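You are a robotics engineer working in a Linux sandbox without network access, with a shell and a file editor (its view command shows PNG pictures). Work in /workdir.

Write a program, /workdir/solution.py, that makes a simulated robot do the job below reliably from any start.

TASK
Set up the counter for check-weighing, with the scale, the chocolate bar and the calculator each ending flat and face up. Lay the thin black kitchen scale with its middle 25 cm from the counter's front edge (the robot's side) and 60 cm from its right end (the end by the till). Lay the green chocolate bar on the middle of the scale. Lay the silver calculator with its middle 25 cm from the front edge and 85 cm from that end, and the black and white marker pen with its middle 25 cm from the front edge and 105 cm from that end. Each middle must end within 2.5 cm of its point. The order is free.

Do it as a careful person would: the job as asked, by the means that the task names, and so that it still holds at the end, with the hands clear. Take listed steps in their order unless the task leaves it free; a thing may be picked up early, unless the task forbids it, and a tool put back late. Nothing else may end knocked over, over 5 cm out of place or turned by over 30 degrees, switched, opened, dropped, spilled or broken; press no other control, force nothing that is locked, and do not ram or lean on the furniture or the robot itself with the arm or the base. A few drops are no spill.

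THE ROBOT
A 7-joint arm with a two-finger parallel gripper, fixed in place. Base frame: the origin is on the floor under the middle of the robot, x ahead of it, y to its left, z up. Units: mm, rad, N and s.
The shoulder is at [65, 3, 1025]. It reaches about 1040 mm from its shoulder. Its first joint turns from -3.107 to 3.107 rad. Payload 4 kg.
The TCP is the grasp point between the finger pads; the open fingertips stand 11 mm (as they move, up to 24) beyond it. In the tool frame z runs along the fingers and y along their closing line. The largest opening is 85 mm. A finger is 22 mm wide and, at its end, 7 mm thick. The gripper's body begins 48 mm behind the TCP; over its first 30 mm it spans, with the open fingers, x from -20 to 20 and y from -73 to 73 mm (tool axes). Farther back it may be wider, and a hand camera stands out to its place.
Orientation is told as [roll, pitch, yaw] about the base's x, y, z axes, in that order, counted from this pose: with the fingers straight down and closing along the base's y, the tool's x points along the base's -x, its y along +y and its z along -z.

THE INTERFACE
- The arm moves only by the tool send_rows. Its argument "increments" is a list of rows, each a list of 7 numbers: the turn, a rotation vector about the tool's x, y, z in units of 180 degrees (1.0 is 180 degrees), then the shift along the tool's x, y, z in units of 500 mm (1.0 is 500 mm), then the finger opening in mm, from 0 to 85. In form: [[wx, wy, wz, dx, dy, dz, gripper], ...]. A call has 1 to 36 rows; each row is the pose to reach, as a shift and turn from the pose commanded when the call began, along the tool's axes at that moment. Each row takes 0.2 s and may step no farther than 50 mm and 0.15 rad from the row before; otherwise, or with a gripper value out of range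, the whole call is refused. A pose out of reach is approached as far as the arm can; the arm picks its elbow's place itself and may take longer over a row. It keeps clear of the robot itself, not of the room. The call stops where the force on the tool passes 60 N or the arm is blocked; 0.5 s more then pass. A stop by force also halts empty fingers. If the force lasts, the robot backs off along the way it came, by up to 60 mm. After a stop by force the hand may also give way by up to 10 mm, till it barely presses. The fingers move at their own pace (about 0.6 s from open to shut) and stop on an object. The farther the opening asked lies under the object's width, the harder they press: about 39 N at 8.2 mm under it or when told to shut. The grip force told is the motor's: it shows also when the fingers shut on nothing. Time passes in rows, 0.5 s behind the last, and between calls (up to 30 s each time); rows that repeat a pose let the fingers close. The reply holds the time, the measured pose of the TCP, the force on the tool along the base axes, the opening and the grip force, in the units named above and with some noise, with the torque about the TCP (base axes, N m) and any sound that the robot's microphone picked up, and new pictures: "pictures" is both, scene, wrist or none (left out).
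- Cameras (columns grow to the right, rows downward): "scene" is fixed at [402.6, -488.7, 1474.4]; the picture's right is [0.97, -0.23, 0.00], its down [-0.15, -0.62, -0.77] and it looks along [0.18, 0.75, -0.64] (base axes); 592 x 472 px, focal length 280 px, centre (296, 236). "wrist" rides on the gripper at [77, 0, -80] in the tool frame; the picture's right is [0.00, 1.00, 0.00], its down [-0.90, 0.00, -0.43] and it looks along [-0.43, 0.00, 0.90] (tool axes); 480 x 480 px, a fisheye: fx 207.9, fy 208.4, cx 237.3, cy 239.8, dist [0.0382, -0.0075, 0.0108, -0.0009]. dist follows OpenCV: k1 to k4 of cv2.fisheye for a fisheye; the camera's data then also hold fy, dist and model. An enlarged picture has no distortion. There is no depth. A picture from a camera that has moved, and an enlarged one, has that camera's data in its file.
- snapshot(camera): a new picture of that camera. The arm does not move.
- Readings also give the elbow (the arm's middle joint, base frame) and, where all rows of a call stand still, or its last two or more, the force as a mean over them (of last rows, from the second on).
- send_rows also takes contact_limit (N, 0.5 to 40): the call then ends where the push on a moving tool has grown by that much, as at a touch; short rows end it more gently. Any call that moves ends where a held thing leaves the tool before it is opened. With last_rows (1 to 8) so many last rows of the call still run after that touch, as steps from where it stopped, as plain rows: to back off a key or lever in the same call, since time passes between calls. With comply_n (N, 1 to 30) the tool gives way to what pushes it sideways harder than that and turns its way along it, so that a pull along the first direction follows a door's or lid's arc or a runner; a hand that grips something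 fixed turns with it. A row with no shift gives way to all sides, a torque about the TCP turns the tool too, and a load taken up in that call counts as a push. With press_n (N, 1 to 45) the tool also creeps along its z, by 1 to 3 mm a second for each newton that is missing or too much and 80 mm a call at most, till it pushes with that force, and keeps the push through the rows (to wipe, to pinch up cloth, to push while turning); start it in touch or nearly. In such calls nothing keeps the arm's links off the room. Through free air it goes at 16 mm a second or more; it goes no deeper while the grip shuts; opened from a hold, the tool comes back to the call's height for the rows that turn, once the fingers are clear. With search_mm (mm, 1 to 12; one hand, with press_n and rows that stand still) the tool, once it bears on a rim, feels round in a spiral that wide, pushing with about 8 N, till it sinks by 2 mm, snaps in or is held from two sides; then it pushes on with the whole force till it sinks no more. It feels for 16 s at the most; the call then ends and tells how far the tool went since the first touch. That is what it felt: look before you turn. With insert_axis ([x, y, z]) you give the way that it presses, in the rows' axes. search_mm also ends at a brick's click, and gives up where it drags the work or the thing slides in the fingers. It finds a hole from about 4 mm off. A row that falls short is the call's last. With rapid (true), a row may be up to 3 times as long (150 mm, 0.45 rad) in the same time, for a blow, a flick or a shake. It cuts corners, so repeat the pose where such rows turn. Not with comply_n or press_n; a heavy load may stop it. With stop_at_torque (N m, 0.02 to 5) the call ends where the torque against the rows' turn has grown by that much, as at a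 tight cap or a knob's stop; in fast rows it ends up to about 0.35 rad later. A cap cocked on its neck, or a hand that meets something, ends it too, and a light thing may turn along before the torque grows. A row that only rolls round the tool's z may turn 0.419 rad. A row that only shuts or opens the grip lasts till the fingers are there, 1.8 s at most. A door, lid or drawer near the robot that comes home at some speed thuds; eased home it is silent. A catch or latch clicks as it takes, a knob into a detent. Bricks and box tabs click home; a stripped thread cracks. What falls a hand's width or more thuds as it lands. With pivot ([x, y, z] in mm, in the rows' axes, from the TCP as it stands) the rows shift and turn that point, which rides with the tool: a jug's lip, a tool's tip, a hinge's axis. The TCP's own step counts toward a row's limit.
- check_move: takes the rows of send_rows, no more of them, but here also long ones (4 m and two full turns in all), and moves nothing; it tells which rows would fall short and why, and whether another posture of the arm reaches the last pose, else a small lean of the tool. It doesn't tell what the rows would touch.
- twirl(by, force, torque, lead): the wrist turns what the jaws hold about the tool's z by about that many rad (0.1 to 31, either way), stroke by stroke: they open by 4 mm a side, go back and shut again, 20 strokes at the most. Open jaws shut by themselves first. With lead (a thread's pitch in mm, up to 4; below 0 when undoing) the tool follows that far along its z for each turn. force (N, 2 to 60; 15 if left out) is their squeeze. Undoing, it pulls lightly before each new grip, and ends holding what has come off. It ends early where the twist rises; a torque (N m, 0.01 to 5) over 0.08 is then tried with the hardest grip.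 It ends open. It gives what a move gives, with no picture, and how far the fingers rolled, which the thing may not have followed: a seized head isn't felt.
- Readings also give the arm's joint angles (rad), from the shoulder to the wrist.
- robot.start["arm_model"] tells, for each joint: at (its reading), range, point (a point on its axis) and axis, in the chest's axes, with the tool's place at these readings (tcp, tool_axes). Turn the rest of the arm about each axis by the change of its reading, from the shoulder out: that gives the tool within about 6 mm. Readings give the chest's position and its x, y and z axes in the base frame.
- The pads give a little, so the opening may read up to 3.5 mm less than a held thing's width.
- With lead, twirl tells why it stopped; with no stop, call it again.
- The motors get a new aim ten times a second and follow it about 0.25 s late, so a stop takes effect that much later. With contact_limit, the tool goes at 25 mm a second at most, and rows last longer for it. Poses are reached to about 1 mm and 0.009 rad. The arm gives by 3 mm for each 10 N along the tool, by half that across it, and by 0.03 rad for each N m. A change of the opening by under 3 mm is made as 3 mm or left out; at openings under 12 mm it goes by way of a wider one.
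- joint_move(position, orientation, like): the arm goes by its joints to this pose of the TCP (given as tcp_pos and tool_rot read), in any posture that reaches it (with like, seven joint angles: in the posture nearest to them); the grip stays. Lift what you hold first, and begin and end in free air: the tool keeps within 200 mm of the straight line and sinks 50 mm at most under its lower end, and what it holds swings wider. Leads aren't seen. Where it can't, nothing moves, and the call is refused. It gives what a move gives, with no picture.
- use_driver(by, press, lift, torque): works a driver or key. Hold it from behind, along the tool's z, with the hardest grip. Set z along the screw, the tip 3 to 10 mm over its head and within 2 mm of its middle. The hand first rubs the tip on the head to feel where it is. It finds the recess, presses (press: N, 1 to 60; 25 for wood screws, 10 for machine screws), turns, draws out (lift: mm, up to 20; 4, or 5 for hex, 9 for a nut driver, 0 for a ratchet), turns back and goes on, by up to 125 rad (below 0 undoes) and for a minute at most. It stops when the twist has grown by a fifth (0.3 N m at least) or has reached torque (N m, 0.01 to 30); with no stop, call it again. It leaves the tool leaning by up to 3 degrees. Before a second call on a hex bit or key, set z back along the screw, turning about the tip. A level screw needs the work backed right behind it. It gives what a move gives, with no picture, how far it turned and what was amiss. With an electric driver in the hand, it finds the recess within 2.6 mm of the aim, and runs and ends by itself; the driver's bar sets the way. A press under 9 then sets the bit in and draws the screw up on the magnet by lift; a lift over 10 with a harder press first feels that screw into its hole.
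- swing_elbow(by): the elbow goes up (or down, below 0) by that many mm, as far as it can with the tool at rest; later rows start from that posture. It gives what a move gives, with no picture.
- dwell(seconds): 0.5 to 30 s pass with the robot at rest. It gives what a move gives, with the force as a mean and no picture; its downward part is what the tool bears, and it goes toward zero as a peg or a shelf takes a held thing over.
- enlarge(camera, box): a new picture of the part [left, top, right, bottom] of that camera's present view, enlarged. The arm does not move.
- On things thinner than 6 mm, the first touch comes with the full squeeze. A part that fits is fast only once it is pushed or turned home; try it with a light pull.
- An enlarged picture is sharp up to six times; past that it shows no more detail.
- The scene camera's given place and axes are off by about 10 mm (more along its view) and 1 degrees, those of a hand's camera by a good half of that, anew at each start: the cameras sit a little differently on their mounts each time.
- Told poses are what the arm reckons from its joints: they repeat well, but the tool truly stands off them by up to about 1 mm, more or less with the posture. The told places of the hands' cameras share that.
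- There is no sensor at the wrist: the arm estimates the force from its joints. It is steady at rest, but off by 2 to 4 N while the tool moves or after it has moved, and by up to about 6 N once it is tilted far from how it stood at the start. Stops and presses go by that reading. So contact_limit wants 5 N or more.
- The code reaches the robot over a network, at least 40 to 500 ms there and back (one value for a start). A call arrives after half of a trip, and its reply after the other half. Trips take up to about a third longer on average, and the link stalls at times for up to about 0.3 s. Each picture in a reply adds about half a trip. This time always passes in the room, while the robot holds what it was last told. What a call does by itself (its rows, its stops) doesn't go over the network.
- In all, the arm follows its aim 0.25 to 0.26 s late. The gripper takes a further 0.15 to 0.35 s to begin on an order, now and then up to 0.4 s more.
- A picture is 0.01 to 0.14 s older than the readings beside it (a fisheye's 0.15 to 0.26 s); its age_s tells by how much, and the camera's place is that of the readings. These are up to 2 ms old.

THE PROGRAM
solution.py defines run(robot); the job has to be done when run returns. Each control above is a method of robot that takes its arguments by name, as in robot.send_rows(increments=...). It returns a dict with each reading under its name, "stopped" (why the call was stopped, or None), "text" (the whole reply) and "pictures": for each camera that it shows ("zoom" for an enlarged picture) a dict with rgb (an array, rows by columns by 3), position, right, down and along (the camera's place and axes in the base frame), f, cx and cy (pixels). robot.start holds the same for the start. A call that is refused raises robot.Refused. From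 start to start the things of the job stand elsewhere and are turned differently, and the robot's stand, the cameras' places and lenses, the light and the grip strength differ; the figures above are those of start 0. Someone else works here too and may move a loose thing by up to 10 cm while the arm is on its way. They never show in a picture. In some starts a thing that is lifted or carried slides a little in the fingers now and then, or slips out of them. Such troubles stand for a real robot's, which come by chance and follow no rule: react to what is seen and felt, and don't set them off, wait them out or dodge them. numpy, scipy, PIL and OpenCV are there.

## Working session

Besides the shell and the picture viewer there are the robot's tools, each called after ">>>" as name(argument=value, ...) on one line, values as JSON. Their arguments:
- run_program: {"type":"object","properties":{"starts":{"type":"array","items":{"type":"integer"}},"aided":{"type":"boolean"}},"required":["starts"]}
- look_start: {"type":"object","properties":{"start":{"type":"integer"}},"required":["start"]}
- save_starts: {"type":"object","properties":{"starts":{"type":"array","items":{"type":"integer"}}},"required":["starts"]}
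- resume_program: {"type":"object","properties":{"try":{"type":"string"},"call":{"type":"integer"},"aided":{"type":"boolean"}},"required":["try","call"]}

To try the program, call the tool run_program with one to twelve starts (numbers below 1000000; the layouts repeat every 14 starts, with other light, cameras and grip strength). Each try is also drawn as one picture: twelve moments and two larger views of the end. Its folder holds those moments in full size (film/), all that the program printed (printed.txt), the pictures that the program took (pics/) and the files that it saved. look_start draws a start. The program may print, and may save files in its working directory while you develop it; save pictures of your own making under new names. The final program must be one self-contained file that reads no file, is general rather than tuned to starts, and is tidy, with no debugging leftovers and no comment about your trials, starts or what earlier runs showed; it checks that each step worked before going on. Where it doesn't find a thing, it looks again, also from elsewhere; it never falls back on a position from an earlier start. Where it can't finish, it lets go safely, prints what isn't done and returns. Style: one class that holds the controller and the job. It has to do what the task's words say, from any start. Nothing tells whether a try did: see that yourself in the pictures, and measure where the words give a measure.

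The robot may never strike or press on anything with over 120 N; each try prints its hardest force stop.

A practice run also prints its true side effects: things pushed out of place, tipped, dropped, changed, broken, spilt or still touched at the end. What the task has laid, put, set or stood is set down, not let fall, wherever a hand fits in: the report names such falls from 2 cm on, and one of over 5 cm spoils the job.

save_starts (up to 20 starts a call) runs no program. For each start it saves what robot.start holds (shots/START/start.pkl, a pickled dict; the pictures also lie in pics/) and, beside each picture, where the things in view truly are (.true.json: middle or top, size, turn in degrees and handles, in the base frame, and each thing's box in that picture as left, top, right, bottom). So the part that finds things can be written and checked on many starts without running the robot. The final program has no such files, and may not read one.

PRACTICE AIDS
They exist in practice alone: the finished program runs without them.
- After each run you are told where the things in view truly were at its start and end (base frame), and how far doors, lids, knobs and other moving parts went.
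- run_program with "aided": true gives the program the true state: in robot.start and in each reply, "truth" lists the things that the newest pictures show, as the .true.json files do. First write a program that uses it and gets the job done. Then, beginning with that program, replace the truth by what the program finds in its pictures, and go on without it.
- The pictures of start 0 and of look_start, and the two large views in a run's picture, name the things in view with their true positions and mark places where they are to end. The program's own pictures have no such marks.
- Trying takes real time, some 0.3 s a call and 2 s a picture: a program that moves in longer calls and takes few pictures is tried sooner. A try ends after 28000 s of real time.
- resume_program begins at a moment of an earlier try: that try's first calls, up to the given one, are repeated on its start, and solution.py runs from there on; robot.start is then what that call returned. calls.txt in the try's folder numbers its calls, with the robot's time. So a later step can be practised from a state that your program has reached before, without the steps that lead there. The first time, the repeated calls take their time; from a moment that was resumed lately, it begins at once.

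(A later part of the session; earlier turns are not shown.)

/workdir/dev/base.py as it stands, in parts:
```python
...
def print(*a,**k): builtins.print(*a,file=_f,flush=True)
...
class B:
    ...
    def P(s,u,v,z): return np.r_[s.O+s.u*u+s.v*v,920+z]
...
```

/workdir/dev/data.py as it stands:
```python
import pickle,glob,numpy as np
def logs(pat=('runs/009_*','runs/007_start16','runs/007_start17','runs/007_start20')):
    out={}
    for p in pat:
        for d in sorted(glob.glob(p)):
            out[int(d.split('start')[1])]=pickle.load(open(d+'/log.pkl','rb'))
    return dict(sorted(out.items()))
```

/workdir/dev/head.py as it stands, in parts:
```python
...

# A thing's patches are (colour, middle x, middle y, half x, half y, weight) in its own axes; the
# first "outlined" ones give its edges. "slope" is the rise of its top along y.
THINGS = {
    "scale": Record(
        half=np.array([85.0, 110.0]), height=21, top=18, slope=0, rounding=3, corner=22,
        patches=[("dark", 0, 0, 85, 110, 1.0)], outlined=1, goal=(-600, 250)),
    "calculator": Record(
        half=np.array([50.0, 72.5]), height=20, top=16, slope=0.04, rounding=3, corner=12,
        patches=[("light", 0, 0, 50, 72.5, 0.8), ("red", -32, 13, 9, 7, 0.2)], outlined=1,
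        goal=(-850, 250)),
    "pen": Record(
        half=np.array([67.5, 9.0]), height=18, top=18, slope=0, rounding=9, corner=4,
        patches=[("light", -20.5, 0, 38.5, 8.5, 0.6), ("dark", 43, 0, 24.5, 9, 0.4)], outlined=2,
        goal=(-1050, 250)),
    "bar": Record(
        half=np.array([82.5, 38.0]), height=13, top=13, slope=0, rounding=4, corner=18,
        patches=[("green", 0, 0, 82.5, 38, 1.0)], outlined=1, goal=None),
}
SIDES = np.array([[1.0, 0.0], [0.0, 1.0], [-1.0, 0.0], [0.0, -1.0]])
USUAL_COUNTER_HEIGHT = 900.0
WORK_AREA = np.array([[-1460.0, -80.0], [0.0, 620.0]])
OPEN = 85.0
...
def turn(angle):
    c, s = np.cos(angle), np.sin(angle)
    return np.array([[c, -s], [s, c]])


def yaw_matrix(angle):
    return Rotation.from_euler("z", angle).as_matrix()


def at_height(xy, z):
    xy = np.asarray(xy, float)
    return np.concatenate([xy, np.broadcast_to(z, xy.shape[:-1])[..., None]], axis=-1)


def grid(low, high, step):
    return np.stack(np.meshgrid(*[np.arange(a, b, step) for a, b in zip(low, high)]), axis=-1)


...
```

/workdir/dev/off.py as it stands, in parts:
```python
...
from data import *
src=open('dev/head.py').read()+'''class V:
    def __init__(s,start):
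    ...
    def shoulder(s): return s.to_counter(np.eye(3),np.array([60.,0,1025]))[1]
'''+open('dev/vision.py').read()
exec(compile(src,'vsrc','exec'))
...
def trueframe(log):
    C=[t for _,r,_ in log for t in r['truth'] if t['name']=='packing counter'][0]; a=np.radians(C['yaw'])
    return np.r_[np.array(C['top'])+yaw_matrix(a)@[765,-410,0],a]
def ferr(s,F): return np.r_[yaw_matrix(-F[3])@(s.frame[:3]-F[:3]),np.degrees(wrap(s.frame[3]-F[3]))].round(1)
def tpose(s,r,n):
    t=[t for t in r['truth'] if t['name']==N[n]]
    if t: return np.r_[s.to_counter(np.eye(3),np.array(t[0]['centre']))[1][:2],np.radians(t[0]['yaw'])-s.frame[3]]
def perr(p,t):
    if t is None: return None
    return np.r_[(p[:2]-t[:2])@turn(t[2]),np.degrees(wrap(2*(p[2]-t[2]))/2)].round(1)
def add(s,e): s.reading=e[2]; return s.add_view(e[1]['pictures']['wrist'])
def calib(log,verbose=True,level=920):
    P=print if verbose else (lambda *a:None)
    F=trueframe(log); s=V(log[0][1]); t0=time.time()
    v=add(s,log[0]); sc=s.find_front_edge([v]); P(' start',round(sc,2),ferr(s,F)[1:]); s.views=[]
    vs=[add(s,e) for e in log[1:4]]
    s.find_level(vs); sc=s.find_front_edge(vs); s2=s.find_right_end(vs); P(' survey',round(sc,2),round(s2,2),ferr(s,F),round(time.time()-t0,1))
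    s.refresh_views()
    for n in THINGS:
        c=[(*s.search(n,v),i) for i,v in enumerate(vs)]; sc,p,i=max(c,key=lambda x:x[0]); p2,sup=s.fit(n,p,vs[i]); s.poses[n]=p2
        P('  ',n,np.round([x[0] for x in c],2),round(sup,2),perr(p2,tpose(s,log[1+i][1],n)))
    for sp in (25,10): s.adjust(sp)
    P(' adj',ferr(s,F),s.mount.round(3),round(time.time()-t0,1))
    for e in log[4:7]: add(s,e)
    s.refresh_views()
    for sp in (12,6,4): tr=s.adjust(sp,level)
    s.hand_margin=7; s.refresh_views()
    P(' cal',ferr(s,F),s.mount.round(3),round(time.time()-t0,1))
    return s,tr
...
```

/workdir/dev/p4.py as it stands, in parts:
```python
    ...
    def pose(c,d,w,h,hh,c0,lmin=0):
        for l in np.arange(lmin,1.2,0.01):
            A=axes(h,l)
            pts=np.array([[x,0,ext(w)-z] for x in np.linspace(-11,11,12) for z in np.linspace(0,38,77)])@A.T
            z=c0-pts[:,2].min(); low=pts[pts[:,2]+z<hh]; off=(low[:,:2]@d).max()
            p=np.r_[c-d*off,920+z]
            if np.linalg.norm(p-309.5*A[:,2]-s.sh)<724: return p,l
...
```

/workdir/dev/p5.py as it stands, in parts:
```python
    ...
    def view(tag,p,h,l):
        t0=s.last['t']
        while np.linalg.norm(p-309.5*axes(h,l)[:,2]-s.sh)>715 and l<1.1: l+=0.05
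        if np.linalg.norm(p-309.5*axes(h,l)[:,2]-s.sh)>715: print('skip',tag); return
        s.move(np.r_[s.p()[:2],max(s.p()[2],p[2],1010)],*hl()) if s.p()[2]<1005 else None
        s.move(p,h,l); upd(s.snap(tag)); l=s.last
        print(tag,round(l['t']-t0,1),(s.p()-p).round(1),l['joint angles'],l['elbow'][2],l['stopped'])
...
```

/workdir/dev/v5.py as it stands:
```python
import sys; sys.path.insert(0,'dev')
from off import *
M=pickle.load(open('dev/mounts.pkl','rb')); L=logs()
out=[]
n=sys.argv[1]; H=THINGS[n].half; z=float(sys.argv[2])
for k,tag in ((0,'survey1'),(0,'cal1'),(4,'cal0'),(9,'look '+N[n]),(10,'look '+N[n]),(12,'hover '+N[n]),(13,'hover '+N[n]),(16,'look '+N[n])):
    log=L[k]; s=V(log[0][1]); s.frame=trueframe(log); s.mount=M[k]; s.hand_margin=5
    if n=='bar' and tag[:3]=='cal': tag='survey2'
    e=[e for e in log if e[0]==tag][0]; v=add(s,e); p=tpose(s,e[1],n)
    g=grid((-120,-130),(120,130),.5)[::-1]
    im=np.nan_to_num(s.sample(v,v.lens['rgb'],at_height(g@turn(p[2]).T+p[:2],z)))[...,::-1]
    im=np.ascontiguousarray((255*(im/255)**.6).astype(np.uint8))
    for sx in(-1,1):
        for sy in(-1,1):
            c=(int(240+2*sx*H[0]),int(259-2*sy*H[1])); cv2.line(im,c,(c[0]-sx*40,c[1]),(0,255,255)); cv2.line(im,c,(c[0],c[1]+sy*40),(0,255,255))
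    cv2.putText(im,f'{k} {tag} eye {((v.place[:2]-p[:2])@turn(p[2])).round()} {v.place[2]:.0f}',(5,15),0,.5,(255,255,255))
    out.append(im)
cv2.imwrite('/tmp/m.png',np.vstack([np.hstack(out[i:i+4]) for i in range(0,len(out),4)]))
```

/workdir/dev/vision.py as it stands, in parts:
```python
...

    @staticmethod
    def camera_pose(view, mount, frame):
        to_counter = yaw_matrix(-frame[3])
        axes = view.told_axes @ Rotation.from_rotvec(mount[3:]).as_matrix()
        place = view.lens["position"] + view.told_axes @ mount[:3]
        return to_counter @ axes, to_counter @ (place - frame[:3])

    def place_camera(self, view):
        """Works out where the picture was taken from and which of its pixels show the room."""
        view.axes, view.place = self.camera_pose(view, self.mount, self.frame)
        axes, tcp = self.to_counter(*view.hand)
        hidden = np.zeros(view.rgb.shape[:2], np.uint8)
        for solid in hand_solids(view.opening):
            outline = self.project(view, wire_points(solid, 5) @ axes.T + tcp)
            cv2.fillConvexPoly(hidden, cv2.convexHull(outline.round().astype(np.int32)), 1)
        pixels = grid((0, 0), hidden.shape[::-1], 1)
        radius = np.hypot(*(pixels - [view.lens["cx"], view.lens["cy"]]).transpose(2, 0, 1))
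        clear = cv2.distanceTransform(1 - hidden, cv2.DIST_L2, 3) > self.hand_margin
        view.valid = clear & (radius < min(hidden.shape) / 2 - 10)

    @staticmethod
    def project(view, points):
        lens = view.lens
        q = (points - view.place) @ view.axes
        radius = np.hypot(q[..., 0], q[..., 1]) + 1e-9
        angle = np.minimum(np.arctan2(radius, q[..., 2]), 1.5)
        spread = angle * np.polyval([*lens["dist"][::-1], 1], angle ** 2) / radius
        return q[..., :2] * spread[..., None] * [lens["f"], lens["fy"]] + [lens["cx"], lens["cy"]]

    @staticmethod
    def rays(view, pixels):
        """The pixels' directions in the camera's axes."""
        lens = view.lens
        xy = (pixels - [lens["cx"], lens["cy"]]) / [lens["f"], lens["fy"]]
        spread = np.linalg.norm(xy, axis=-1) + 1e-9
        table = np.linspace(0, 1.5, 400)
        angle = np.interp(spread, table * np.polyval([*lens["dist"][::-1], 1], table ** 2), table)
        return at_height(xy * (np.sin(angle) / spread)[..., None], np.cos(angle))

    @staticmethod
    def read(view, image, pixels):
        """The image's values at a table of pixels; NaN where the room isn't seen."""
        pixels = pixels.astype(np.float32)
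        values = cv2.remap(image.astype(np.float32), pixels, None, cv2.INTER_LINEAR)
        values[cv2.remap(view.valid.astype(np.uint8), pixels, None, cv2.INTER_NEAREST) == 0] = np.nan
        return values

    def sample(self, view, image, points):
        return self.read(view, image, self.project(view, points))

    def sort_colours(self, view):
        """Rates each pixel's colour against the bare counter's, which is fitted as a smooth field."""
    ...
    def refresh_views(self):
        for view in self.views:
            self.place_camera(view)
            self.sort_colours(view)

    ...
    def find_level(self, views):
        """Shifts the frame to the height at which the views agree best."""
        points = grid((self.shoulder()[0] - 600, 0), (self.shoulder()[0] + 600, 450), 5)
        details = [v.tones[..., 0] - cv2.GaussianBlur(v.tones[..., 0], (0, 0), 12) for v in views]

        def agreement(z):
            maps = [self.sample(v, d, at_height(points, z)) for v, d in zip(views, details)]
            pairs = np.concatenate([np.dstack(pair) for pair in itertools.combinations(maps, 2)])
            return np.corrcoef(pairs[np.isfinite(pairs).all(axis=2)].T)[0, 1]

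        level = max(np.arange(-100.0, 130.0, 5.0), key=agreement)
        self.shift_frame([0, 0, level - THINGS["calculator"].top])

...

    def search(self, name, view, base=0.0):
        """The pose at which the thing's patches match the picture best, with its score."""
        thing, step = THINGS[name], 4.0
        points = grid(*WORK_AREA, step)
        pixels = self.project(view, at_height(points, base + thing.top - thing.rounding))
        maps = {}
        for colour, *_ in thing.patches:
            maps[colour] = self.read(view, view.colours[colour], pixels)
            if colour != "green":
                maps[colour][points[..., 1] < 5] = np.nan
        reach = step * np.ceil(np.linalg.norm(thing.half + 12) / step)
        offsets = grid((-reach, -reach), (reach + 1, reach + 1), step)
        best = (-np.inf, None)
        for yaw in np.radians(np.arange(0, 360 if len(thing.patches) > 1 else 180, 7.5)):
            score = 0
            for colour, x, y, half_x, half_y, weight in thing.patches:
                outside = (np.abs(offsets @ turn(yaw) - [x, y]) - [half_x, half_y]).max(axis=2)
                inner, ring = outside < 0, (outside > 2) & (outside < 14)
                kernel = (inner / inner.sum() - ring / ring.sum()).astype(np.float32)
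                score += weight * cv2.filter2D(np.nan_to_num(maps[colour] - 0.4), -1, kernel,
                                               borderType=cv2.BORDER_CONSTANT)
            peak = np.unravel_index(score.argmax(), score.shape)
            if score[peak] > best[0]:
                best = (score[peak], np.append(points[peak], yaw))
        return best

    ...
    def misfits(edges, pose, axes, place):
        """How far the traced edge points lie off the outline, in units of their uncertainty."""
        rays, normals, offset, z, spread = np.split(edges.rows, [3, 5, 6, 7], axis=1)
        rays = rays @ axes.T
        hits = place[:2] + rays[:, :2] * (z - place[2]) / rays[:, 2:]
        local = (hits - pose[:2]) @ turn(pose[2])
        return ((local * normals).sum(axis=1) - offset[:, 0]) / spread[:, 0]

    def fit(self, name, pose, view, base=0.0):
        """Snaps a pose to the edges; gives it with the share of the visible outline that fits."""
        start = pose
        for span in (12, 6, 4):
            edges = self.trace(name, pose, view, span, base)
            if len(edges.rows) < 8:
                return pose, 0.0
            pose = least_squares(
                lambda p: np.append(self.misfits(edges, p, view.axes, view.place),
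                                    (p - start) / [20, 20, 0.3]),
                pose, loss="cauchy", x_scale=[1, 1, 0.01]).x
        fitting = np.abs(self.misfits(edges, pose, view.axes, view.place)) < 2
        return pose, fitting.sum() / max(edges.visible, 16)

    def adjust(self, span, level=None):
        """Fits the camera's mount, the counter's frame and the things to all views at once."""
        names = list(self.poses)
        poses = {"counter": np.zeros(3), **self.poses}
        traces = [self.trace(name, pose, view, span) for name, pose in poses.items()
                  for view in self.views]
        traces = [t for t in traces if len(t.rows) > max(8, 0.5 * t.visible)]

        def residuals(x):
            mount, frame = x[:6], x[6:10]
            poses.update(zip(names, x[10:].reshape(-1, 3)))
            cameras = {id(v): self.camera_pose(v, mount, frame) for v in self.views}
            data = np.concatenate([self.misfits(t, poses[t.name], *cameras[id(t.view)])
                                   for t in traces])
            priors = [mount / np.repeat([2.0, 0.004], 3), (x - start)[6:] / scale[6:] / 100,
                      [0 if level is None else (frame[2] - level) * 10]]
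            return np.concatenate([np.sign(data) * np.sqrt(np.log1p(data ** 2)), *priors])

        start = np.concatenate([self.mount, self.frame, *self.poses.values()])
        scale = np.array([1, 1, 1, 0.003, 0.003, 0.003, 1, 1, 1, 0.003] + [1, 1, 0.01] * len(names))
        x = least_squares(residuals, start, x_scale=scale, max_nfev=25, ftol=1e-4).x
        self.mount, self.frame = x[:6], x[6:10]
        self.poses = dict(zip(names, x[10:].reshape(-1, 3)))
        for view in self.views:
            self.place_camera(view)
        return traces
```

View /tmp/m.png

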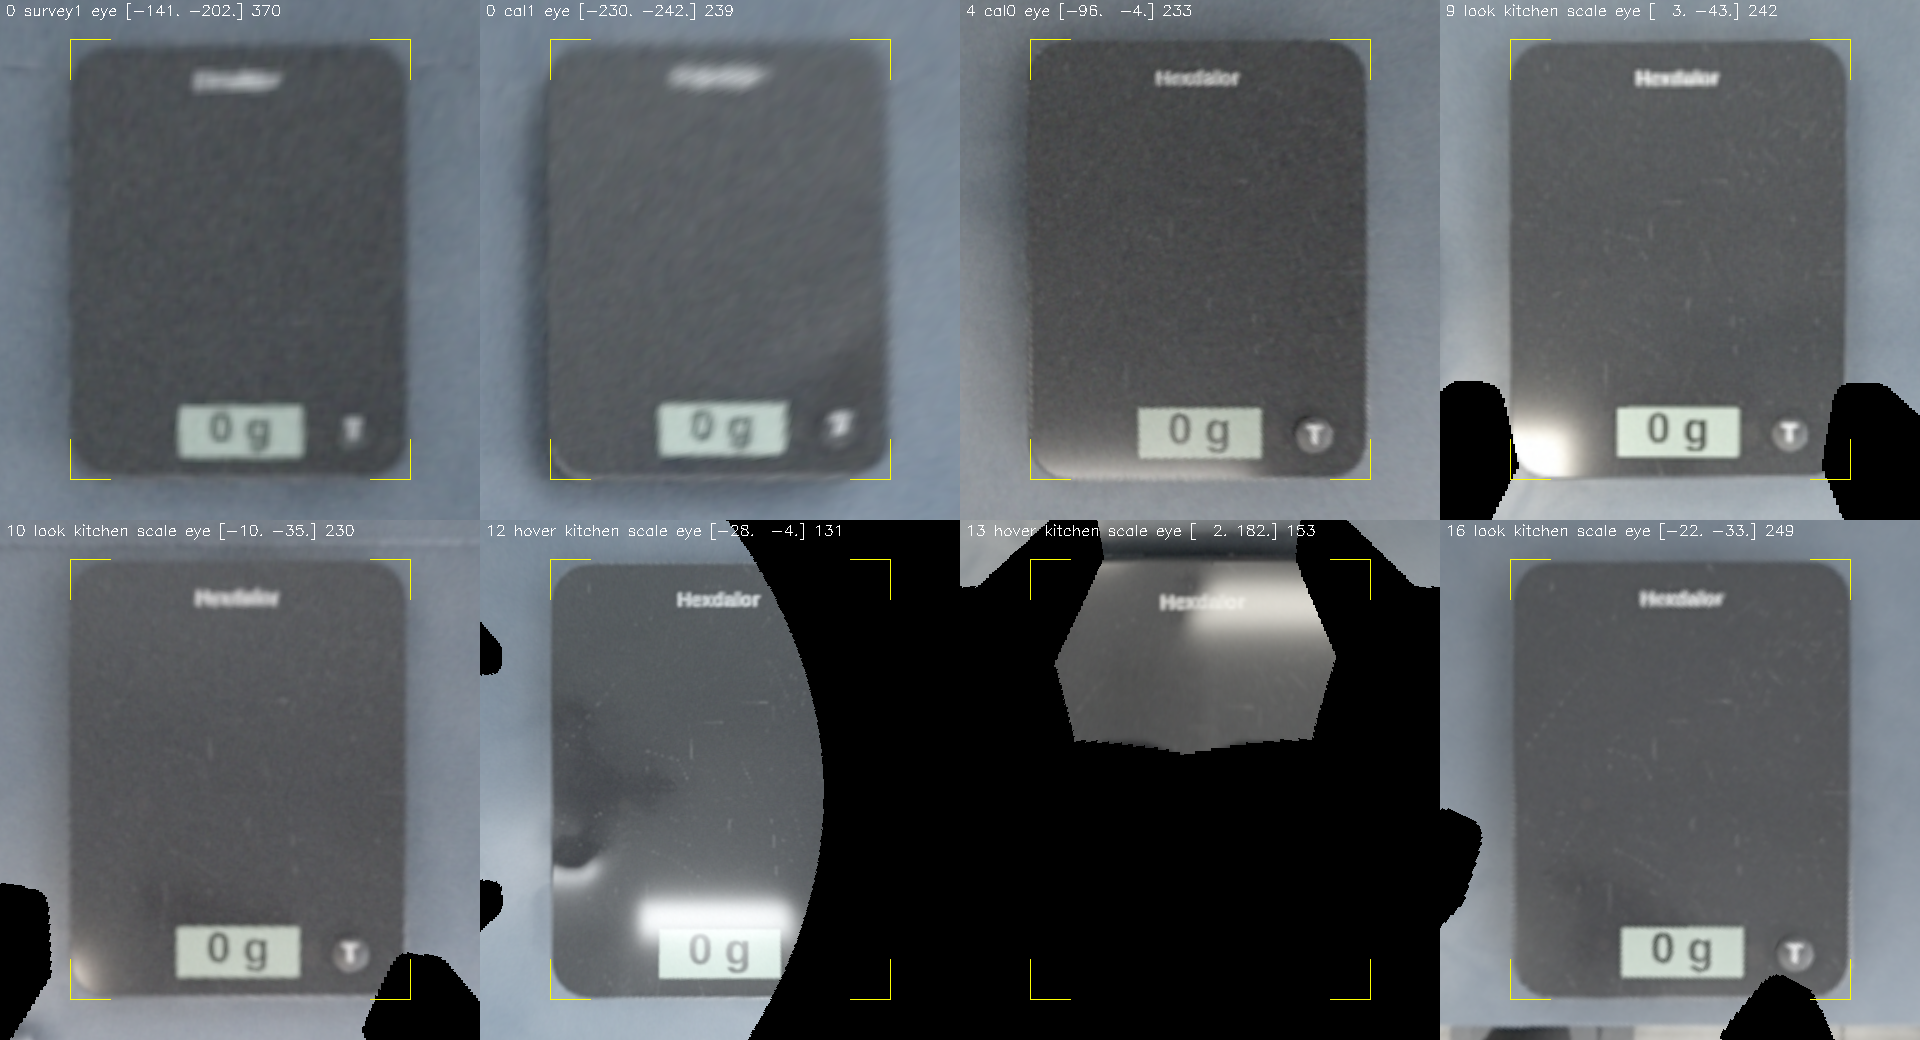

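```bash
cd /workdir; python3 dev/v5.py calculator 16; cp /tmp/m.png /tmp/a.png; python3 dev/v5.py bar 10; cp /tmp/m.png /tmp/b.png;  python3 dev/v5.py pen 9; python3 -c "
import cv2,numpy as np
a,b,c=[cv2.imread(f'/tmp/{x}.png') for x in 'abm']
cv2.imwrite('/tmp/m.png',np.vstack([a[80:440],a[600:960],b[140:380],b[660:900],c[200:320],c[720:840]]))"
```

```text
(no output)
```

View /tmp/m.png

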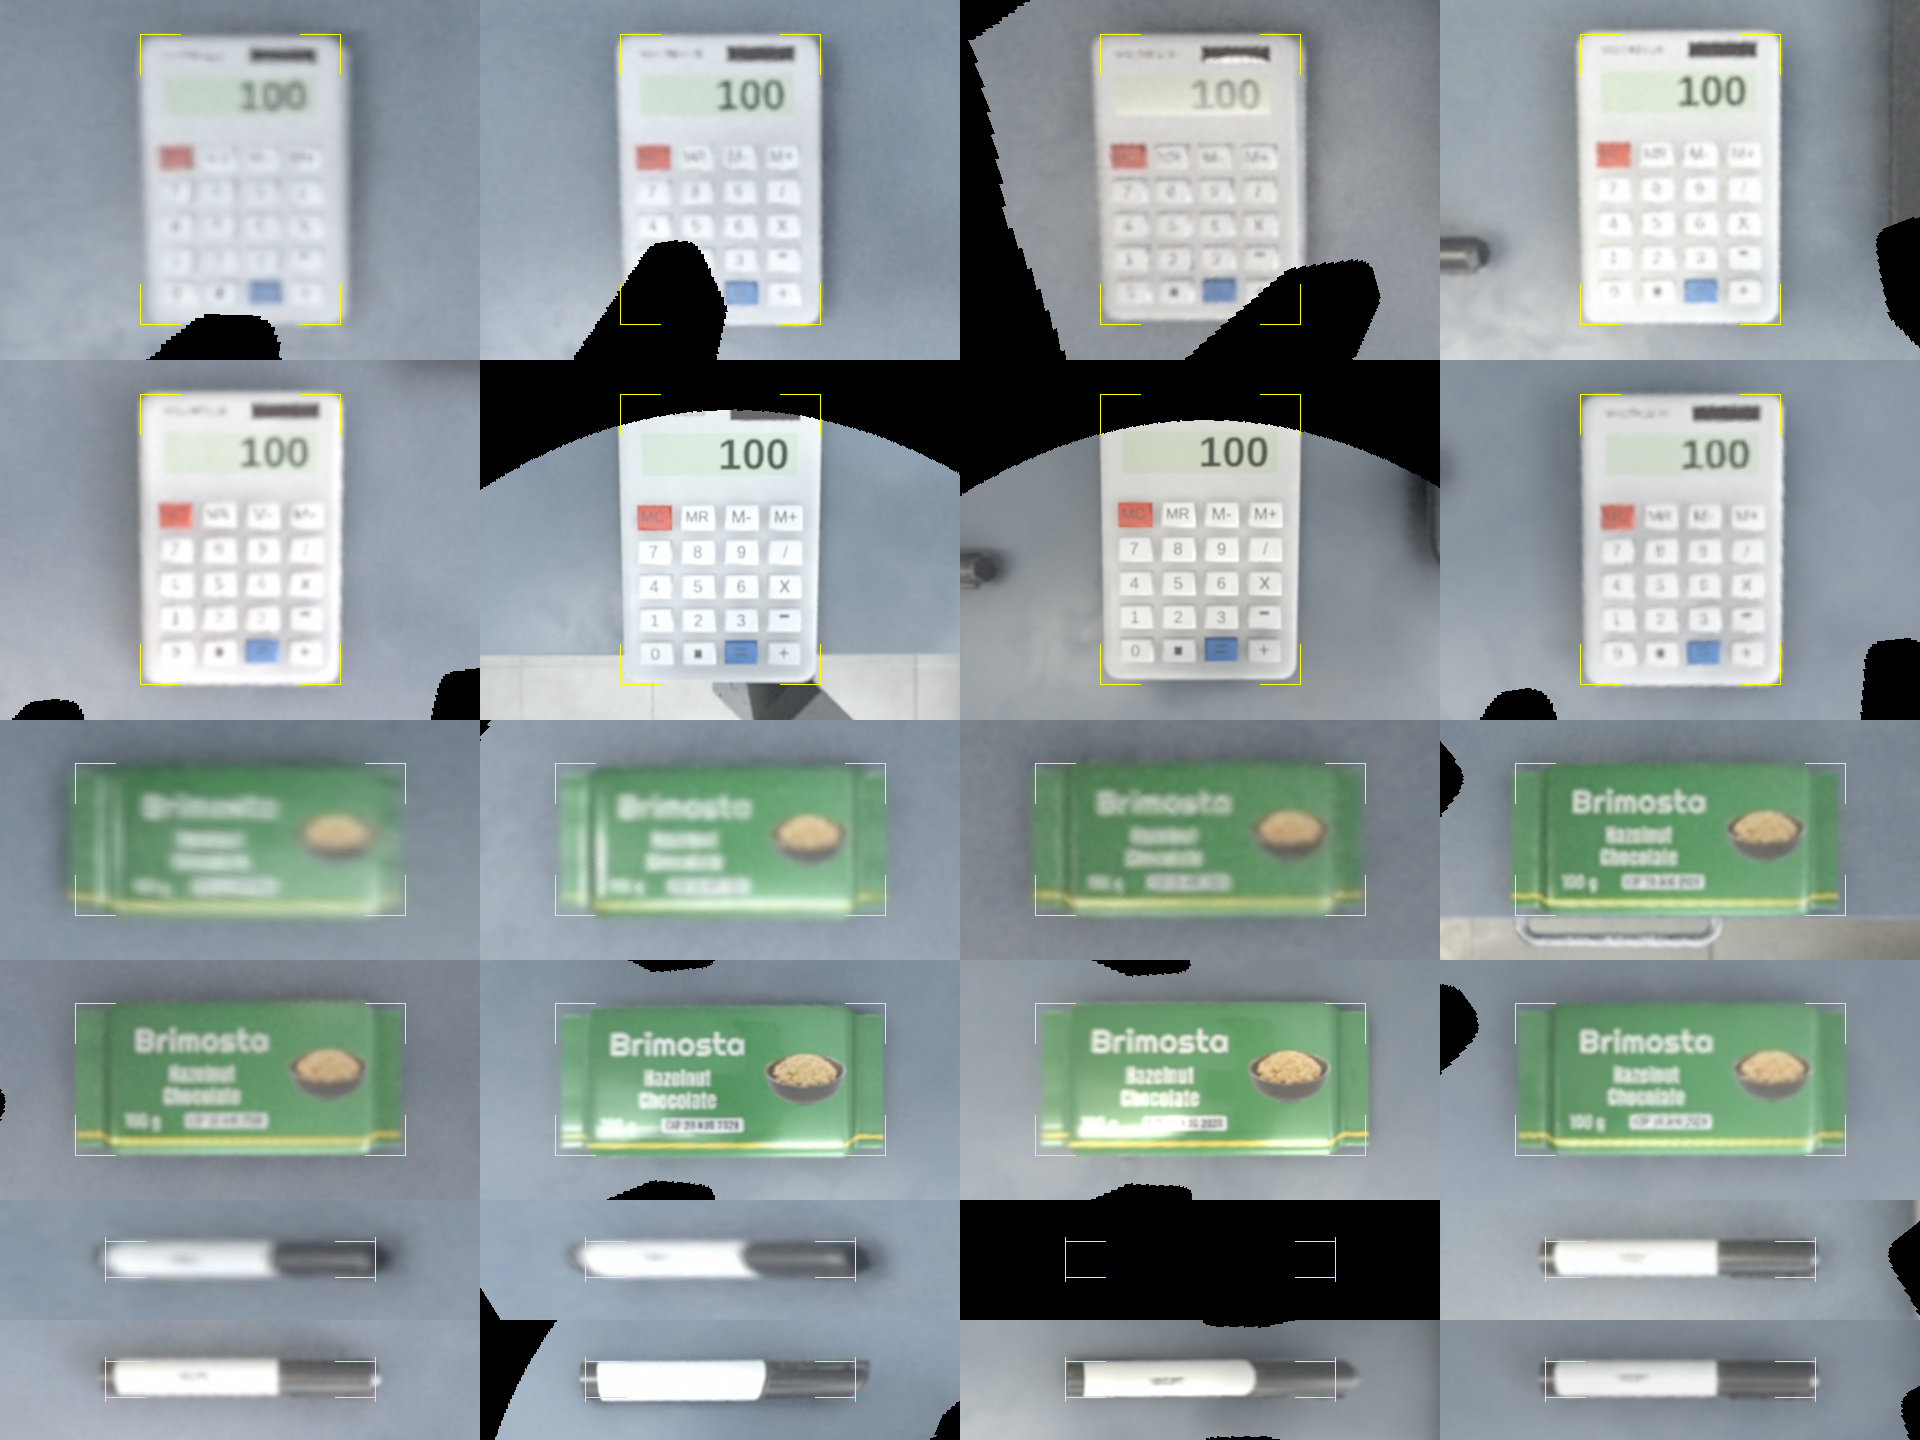

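```bash
cd /workdir; python3 - <<'E'
import re
h=open('dev/head.py').read()
a=h.index("# A thing's patches"); b=h.index("SIDES =")
h=h[:a]+'''# A thing's patches are (colour, middle x, middle y, half x, half y, weight) in its own axes; the
# first one gives the edges that are traced. "rims" holds, for its x ends and for its y sides, the
# height of the outline as seen from outside and from across the thing, and the edge's rounding.
# "slope" is the rise of its top along y.
THINGS = {
    "scale": Record(
        half=np.array([85.0, 110.0]), height=21, slope=0, corner=22, goal=(-600, 250),
        rims=np.array([[14, 17, 1], [14, 17, 1]]), patches=[("dark", 0, 0, 85, 110, 1.0)]),
    "calculator": Record(
        half=np.array([50.0, 72.5]), height=20, slope=0.04, corner=12, goal=(-850, 250),
        rims=np.array([[3, 13, 3], [3, 13, 3]]),
        patches=[("light", 0, 0, 50, 72.5, 0.7), ("red", -32, 11, 9, 7, 0.3)]),
    "pen": Record(
        half=np.array([67.5, 9.0]), height=18, slope=0, corner=5, goal=(-1050, 250),
        rims=np.array([[16, 16, 0], [9, 9, 9]]),
        patches=[("light", -20.5, 0, 39, 8.5, 0.6), ("dark", 43, 0, 24.5, 9, 0.4)]),
    "bar": Record(
        half=np.array([82.5, 38.0]), height=13, slope=0, corner=18, goal=None,
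        rims=np.array([[5, 5, 0], [4, 9, 4]]), patches=[("green", 0, 0, 82.5, 38, 1.0)]),
}
'''+h[b:]
open('dev/head.py','w').write(h)
v=open('dev/vision.py').read()
v=v.replace('level - THINGS["calculator"].top','level - 15').replace('base + thing.top - thing.rounding))','base + thing.rims[1, 1]))')
a=v.index("    @staticmethod\n    def outline"); b=v.index("    @staticmethod\n    def misfits")
v=v[:a]+'''    @staticmethod
    def outline(name, eye):
        """The colour of a thing (or the counter) and the points and outward normals of its outline
        as it shows from eye, all in its own axes."""
        if name == "counter":
            front, end = np.arange(-1400.0, -10, 15), np.arange(10.0, 400, 8)
            points = np.concatenate([np.outer(front, SIDES[0]), np.outer(end, SIDES[1])])
            return name, at_height(points, 0), np.repeat(SIDES[[3, 0]], [len(front), len(end)], axis=0)
        thing, points, normals = THINGS[name], [], []
        colour, x, y, *half, _ = thing.patches[0]
        for side, normal in enumerate(SIDES):
            middle, along = np.array([x, y]) + normal * half, SIDES[side - 1]
            tangent = (eye[:2] - middle) @ normal / eye[2]
            if colour == "dark" and tangent > 0.1:
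                continue  # from outside, a dark edge merges with its shadow
            low, high, rounding = thing.rims[side % 2]
            length = np.abs(along) @ half - thing.corner
            xy = middle + normal * rounding * (np.hypot(1, tangent) - 1)
            xy = xy + np.outer(np.linspace(-length, length, max(int(length / 3), 6)), along)
            points.append(at_height(xy, low if tangent > 0 else high + thing.slope * xy[:, 1]))
            normals.append(np.tile(normal, (len(xy), 1)))
        return colour, np.concatenate(points), np.concatenate(normals)

    def trace(self, name, pose, view, span, base=0.0):
        """Looks for the edges within span (mm) of where the pose puts them."""
        axes, origin = yaw_matrix(pose[2]), at_height(pose[:2], base)
        colour, points, normals = self.outline(name, (view.place - origin) @ axes)
        middle, ahead = [self.project(view, (points + at_height(normals, 0) * s) @ axes.T + origin)
                         for s in (0, 1)]
        zoom = np.linalg.norm(ahead - middle, axis=1) + 1e-6
        way = (ahead - middle) / zoom[:, None]
        steps = np.arange(-30, 30.1, 0.5)
        pixels = middle[:, None] + way[:, None] * steps[:, None]
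        member = self.read(view, view.colours[colour], pixels)
        drop = np.roll(member, 5, axis=1) - np.roll(member, -5, axis=1)
        change = np.gradient(self.read(view, view.rgb, pixels), axis=1)
        change = np.nan_to_num(np.linalg.norm(change, axis=2))
        allowed = np.abs(steps) <= np.clip(span * zoom, 2, 27)[:, None]
        seen = np.isfinite(np.where(allowed, drop, 0)).all(axis=1) & (zoom > 0.25)
        row = np.arange(len(points))
        index = np.where(allowed, np.nan_to_num(drop) * change, -np.inf).argmax(axis=1)
        window = index[:, None] + np.arange(-3, 4)
        weight = change[row[:, None], window] ** 4 + 1e-9
        offset = (steps[window] * weight).sum(axis=1) / weight.sum(axis=1)
        good = seen & (drop[row, index] > 0.3)
        return Record(name=name, view=view, visible=seen.sum(), found=good.sum(),
                      rays=self.rays(view, middle + way * offset[:, None])[good],
                      points=points[good] + [0, 0, base], normals=normals[good],
                      spread=0.6 + 0.5 / zoom[good])

'''+v[b:]
a=v.index("        rays, normals, offset, z, spread"); b=v.index("    def fit(")
v=v[:a]+'''        rays = edges.rays @ axes.T
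        hits = place[:2] + rays[:, :2] * (edges.points[:, 2:] - place[2]) / rays[:, 2:]
        local = (hits - pose[:2]) @ turn(pose[2])
        return ((local - edges.points[:, :2]) * edges.normals).sum(axis=1) / edges.spread

'''+v[b:]
v=v.replace('len(edges.rows)','edges.found').replace('len(t.rows)','t.found')
open('dev/vision.py','w').write(v)
E
cat > dev/v4.py <<'E'
import sys; sys.path.insert(0,'dev')
from off import *
np.set_printoptions(suppress=True,linewidth=200,precision=3)
M=pickle.load(open('dev/mounts.pkl','rb')); D=[]
for k,log in logs().items():
    s=V(log[0][1]); s.frame=trueframe(log); s.hand_margin=8; s.mount=M[k]
    vs=[add(s,e) for e in log[1:]]
    for v in vs: s.sort_colours(v)
    for span in (5,4):
        tr=[]
        for v,e in zip(vs,log[1:]):
            for n in ('counter','calculator','pen','bar','scale'):
                p=np.zeros(3) if n=='counter' else tpose(s,e[1],n)
                if p is None: continue
                t=s.trace(n,p,v,span); t.pose=p
                if t.found>8: tr.append(t)
        def res(x):
            return np.concatenate([s.misfits(t,t.pose,*s.camera_pose(t.view,x,s.frame)) for t in tr])
        r=least_squares(res,s.mount,loss='cauchy',x_scale=[1,1,1,.003,.003,.003]); s.mount=r.x
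        for v in vs: s.place_camera(v)
    print(k,s.mount,np.median(np.abs(r.fun)).round(2)); M[k]=s.mount
    for t in tr:
        m=s.misfits(t,t.pose,t.view.axes,t.view.place)*t.spread; eye=(t.view.place-np.r_[t.pose[:2],0])@yaw_matrix(t.pose[2])
        tan=((eye[:2]-t.points[:,:2])*t.normals).sum(1)/(eye[2]-t.points[:,2])
        for i in range(t.found): D.append((t.name,int(np.argmax(SIDES@t.normals[i])),tan[i],m[i],t.points[i,1],np.arccos(t.rays[i,2])))
pickle.dump(M,open('dev/mounts.pkl','wb'))
bins=[-3,-1.2,-.8,-.5,-.25,0,.25,.5,.8,1.2,3]; print(' '*14,bins)
for n in ('counter','calculator','pen','bar','scale'):
    for sd in range(4):
        d=np.array([x[2:] for x in D if x[0]==n and x[1]==sd])
        if len(d): print(n.ljust(11),sd,' '.join((f'{np.median(d[m,1]):5.1f}/{1.48*np.median(np.abs(d[m,1]-np.median(d[m,1]))):3.1f}' if m.sum()>20 else ' '*9) for a,b in zip(bins,bins[1:]) for m in [(d[:,0]>a)&(d[:,0]<=b)]))
E
python3 dev/v4.py
```

```text
0 [-0.877 -4.473  4.087  0.008  0.006  0.007] 0.45
1 [ 1.72  -1.44  -1.239  0.002 -0.006  0.   ] 0.73
4 [-0.151 -1.502 -2.861 -0.006  0.005 -0.004] 0.62
5 [ 5.695  7.175 -0.283 -0.002  0.01  -0.008] 0.66
7 [-0.222 -0.963 -9.909  0.004  0.001 -0.008] 0.61
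8 [-2.855  2.972  2.02  -0.002  0.004  0.009] 0.63
9 [7.176 8.929 5.313 0.006 0.008 0.001] 0.7
10 [-1.94   1.793 15.668 -0.001 -0.002 -0.004] 0.58
11 [-0.834  1.152 -2.121  0.004  0.005 -0.002] 0.42
12 [ 3.368 -3.158  3.587  0.001  0.008  0.003] 0.48
13 [ 1.509 -1.428  4.121 -0.019  0.    -0.009] 0.67
16 [-5.449  4.62  -3.604  0.004  0.002  0.005] 0.49
17 [-0.767 -4.356 -6.64  -0.011  0.004 -0.005] 0.46
20 [ 0.549  4.676 -2.929 -0.011 -0.015  0.   ] 0.59
               [-3, -1.2, -0.8, -0.5, -0.25, 0, 0.25, 0.5, 0.8, 1.2, 3]
counter     0   0.1/1.7  -0.2/1.2  -0.5/0.9                                                                      
counter     3   0.6/1.8  -0.0/0.9  -0.3/1.1  -0.2/1.1   0.1/1.4                                                  
calculator  0             2.6/1.8   1.6/0.7   0.8/0.9   0.8/0.7   0.0/1.1  -0.5/1.4  -0.8/0.7  -1.0/0.9  -3.3/0.4
calculator  1                       1.2/1.1   0.4/0.8  -0.1/1.3  -1.0/1.2                                        
calculator  2   0.7/1.6   0.5/1.0   0.0/1.2   0.0/0.8  -0.5/0.6  -0.8/1.4  -3.5/1.1  -4.3/1.5                    
calculator  3                       0.6/1.3   0.7/1.3   0.5/0.7                                                  
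pen         0             2.0/1.2   1.5/1.1   0.7/1.1   0.1/0.5  -0.0/1.1            -0.4/1.0  -0.2/1.2  -1.1/1.3
pen         1             0.1/3.7  -0.7/0.3  -0.4/0.4   0.2/0.7  -0.3/1.0                                        
pen         2   0.7/1.8   0.8/1.6             0.8/1.2   0.5/0.8  -0.2/0.6                                        
pen         3                                -0.6/1.3  -0.8/0.8  -0.5/0.6   0.8/0.3   2.1/0.1  -2.0/2.9          
bar         0   3.1/1.2             0.6/0.5   0.6/1.0  -0.0/1.2                                                  
bar         1                      -0.7/1.0  -0.1/1.0   0.0/0.9  -0.2/1.8                                        
bar         2             2.8/1.1             0.7/0.8   0.7/1.0  -0.0/1.1             1.1/3.3   1.5/5.9   1.7/7.5
bar         3                                -0.5/1.0  -0.3/1.1  -1.3/0.8  -2.0/0.7  -3.4/0.3                    
scale       0   0.6/1.1  -0.2/1.1  -0.7/0.8  -1.0/0.8  -0.2/2.0                                                  
scale       1  -0.4/1.0  -0.0/1.5  -0.3/0.5   0.1/0.6                                                            
scale       2  -1.6/1.2  -2.0/3.5  -0.1/0.4  -0.4/1.2  -0.2/1.0   0.3/2.3                                        
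scale       3            -0.8/0.8  -2.0/1.2  -1.3/0.7  -1.7/0.7  -2.7/0.4                                        
```

```bash
cd /workdir; python3 - <<'E'
h=open('dev/head.py').read()
h=h.replace('half x, half y, weight)','half x, half y)')
h=h.replace('''rims=np.array([[14, 17, 1], [14, 17, 1]]), patches=[("dark", 0, 0, 85, 110, 1.0)]''','''rims=np.array([[14, 17, 1], [14, 17, 1]]), patches=[("dark", 0, 0, 84.5, 109.3)]''')
h=h.replace('[[3, 13, 3], [3, 13, 3]]','[[6, 14.5, 3], [6, 14.5, 3]]').replace('72.5, 0.7), ("red", -32, 11, 9, 7, 0.3)','72.5), ("red", -32, 11, 9, 7)')
h=h.replace('[[16, 16, 0], [9, 9, 9]]','[[17, 17, 0], [9, 9, 9]]').replace('39, 8.5, 0.6), ("dark", 43, 0, 24.5, 9, 0.4)','39.5, 8), ("dark", 43, 0, 24.5, 9)')
h=h.replace('[[5, 5, 0], [4, 9, 4]]','[[5, 6, 0], [7, 9, 4]]').replace('82.5, 38, 1.0)','82.5, 38)')
open('dev/head.py','w').write(h)
v=open('dev/vision.py').read()
v=v.replace('colour, x, y, *half, _ = thing','colour, x, y, *half = thing')
a=v.index("    def search("); b=v.index("    @staticmethod\n    def outline")
v=v[:a]+'''    def colour_map(self, colour, views, points):
        """A colour's rating at the points, mostly from the nearest view; doubtful where unseen."""
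        total, weights = 0.3e-6, 1e-6
        for view in views:
            values = self.sample(view, view.colours[colour], points)
            weight = np.isfinite(values) * (300 / np.linalg.norm(points - view.place, axis=2)) ** 6
            if colour != "green":
                weight *= points[..., 1] > 5  # the floor and the robot's stand are grey too
            total, weights = total + weight * np.nan_to_num(values), weights + weight
        return (total / weights).astype(np.float32)

    def search(self, name, views):
        """How well the thing's patches match the views at best, and at which pose."""
        thing, step = THINGS[name], 4.0
        points = at_height(grid(*WORK_AREA, step), thing.rims[1, 1])
        maps = [self.colour_map(patch[0], views, points) for patch in thing.patches]
        reach = step * np.ceil(np.linalg.norm(thing.half + 14) / step)
        offsets = grid((-reach, -reach), (reach + 1, reach + 1), step)
        best = (-1.0, None)
        for yaw in np.radians(np.arange(0, 180 * len(maps), 7.5)):
            score = 1
            for rating, (_, x, y, *half) in zip(maps, thing.patches):
                outside = (np.abs(offsets @ turn(yaw) - [x, y]) - half).max(axis=2)
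                inner, ring = outside < 0, (outside > 2) & (outside < 14)
                kernel = (inner / inner.sum() - ring / ring.sum()).astype(np.float32)
                score = score * cv2.filter2D(rating, -1, kernel).clip(0) ** (1 / len(maps))
            peak = np.unravel_index(score.argmax(), score.shape)
            if score[peak] > best[0]:
                best = (score[peak], np.append(points[peak][:2], yaw))
        return best

'''+v[b:]
open('dev/vision.py','w').write(v)
o=open('dev/off.py').read()
a=o.index("    s.refresh_views()\n    for n in THINGS"); b=o.index("    P(' adj'")
o=o[:a]+'''    s.refresh_views(); s.adjust(40); s.adjust(12); P(' counter',ferr(s,F),s.mount.round(3)); s.refresh_views()
    for n in THINGS:
        sc,p=s.search(n,vs); i=np.argmin([np.linalg.norm(v.place[:2]-p[:2]) for v in vs]); p2,sup=s.fit(n,p,vs[i]); s.poses[n]=p2
        P('  ',n,round(float(sc),2),round(sup,2),perr(p2,tpose(s,log[1+i][1],n)),end='')
    P()
    for sp in (12,6): s.adjust(sp)
'''+o[b:]
o=o.replace('s.search(n,v)\n','s.search(n,[v])\n')
open('dev/off.py','w').write(o)
E
python3 dev/off.py > /tmp/o.txt; head -90 /tmp/o.txt
```

```text
0
 start 0.89 [-15.1 -20.    1. ]
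 survey 0.74 0.81 [-3.3 -6.6  0.   0. ] 0.4
 counter [-80.3  28.3  87.7   0.3] [-1.303  0.927  0.032  0.001 -0.002  0.003]
   scale 0.5 0.35 [  4.3 -57.8  89.7]   calculator 0.26 0.48 [ 45.4 -23.7   0.5]   pen 0.62 0.44 [ -1.7 -13.3   0.5]   bar 0.48 0.45 [-13.4  19.9   4.2]
 adj [-9.9  4.7  9.7  0.4] [-1.235 -2.975 -0.121  0.004 -0.001  0.002] 1.7
 cal [-0.4 -1.1 -0.   0. ] [ 0.271 -4.114  2.903  0.006  0.004  0.007] 2.6
    look marker pen      1.0 [-0.8  0.3  0.3]    search 0.81 [ 1.6 -1.2  0. ]
    hover marker pen     1.0 [ 0.6  1.  -0.1]    search 0.63 [9.6 2.9 0. ]
    look calculator      1.0 [ 0.9 -1.1  0.3]    search 0.76 [ 0.4 -1.9  0. ]
    hover calculator     1.0 [ 0.8 -1.5  0. ]    search 0.77 [ 0.4 -1.9  0. ]
    look kitchen scale   0.99 [ 0.8 -0.2  0. ]    search 0.86 [1.5 1.7 0. ]
    hover kitchen scale  0.0 [ 3.  -3.   1.1]    search 0.15 [61.4 49.7 60. ]
    look chocolate bar   0.96 [-0.3 -2.3 -0.2]    search 0.83 [-0.6 -3.2  0. ]
    hover chocolate bar  1.0 [-0.3 -2.7 -0.1]    search 0.76 [-0.6 -3.2  0. ]
1
 start 0.88 [-37.6 -20.    0. ]
 survey 0.76 0.82 [ 15.  105.3   0.    5. ] 0.4Traceback (most recent call last):
  File "/workdir/dev/off.py", line 46, in <module>
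    print(k); s,tr=calib(log)
                   ~~~~~^^^^^
  File "/workdir/dev/off.py", line 29, in calib
    s.refresh_views(); s.adjust(40); s.adjust(12); P(' counter',ferr(s,F),s.mount.round(3)); s.refresh_views()
                                     ~~~~~~~~^^^^
  File "vsrc", line 381, in adjust
    return func(*args, **kwargs)
    vector_fun = VectorFunction(
        fun_wrapped,
    ...<6 lines>...
        workers=workers
    )
    self._update_fun()
    ~~~~~~~~~~~~~~~~^^
    self.f = self.fun_wrapped(xp_copy(self.x))
             ~~~~~~~~~~~~~~~~^^^^^^^^^^^^^^^^^
    return np.atleast_1d(self.fun(x))
                         ~~~~~~~~^^^
    return self.f(x, *self.args, **self.kwargs)
           ~~~~~~^^^^^^^^^^^^^^^^^^^^^^^^^^^^^^
  File "vsrc", line 373, in residuals
ValueError: need at least one array to concatenate
```

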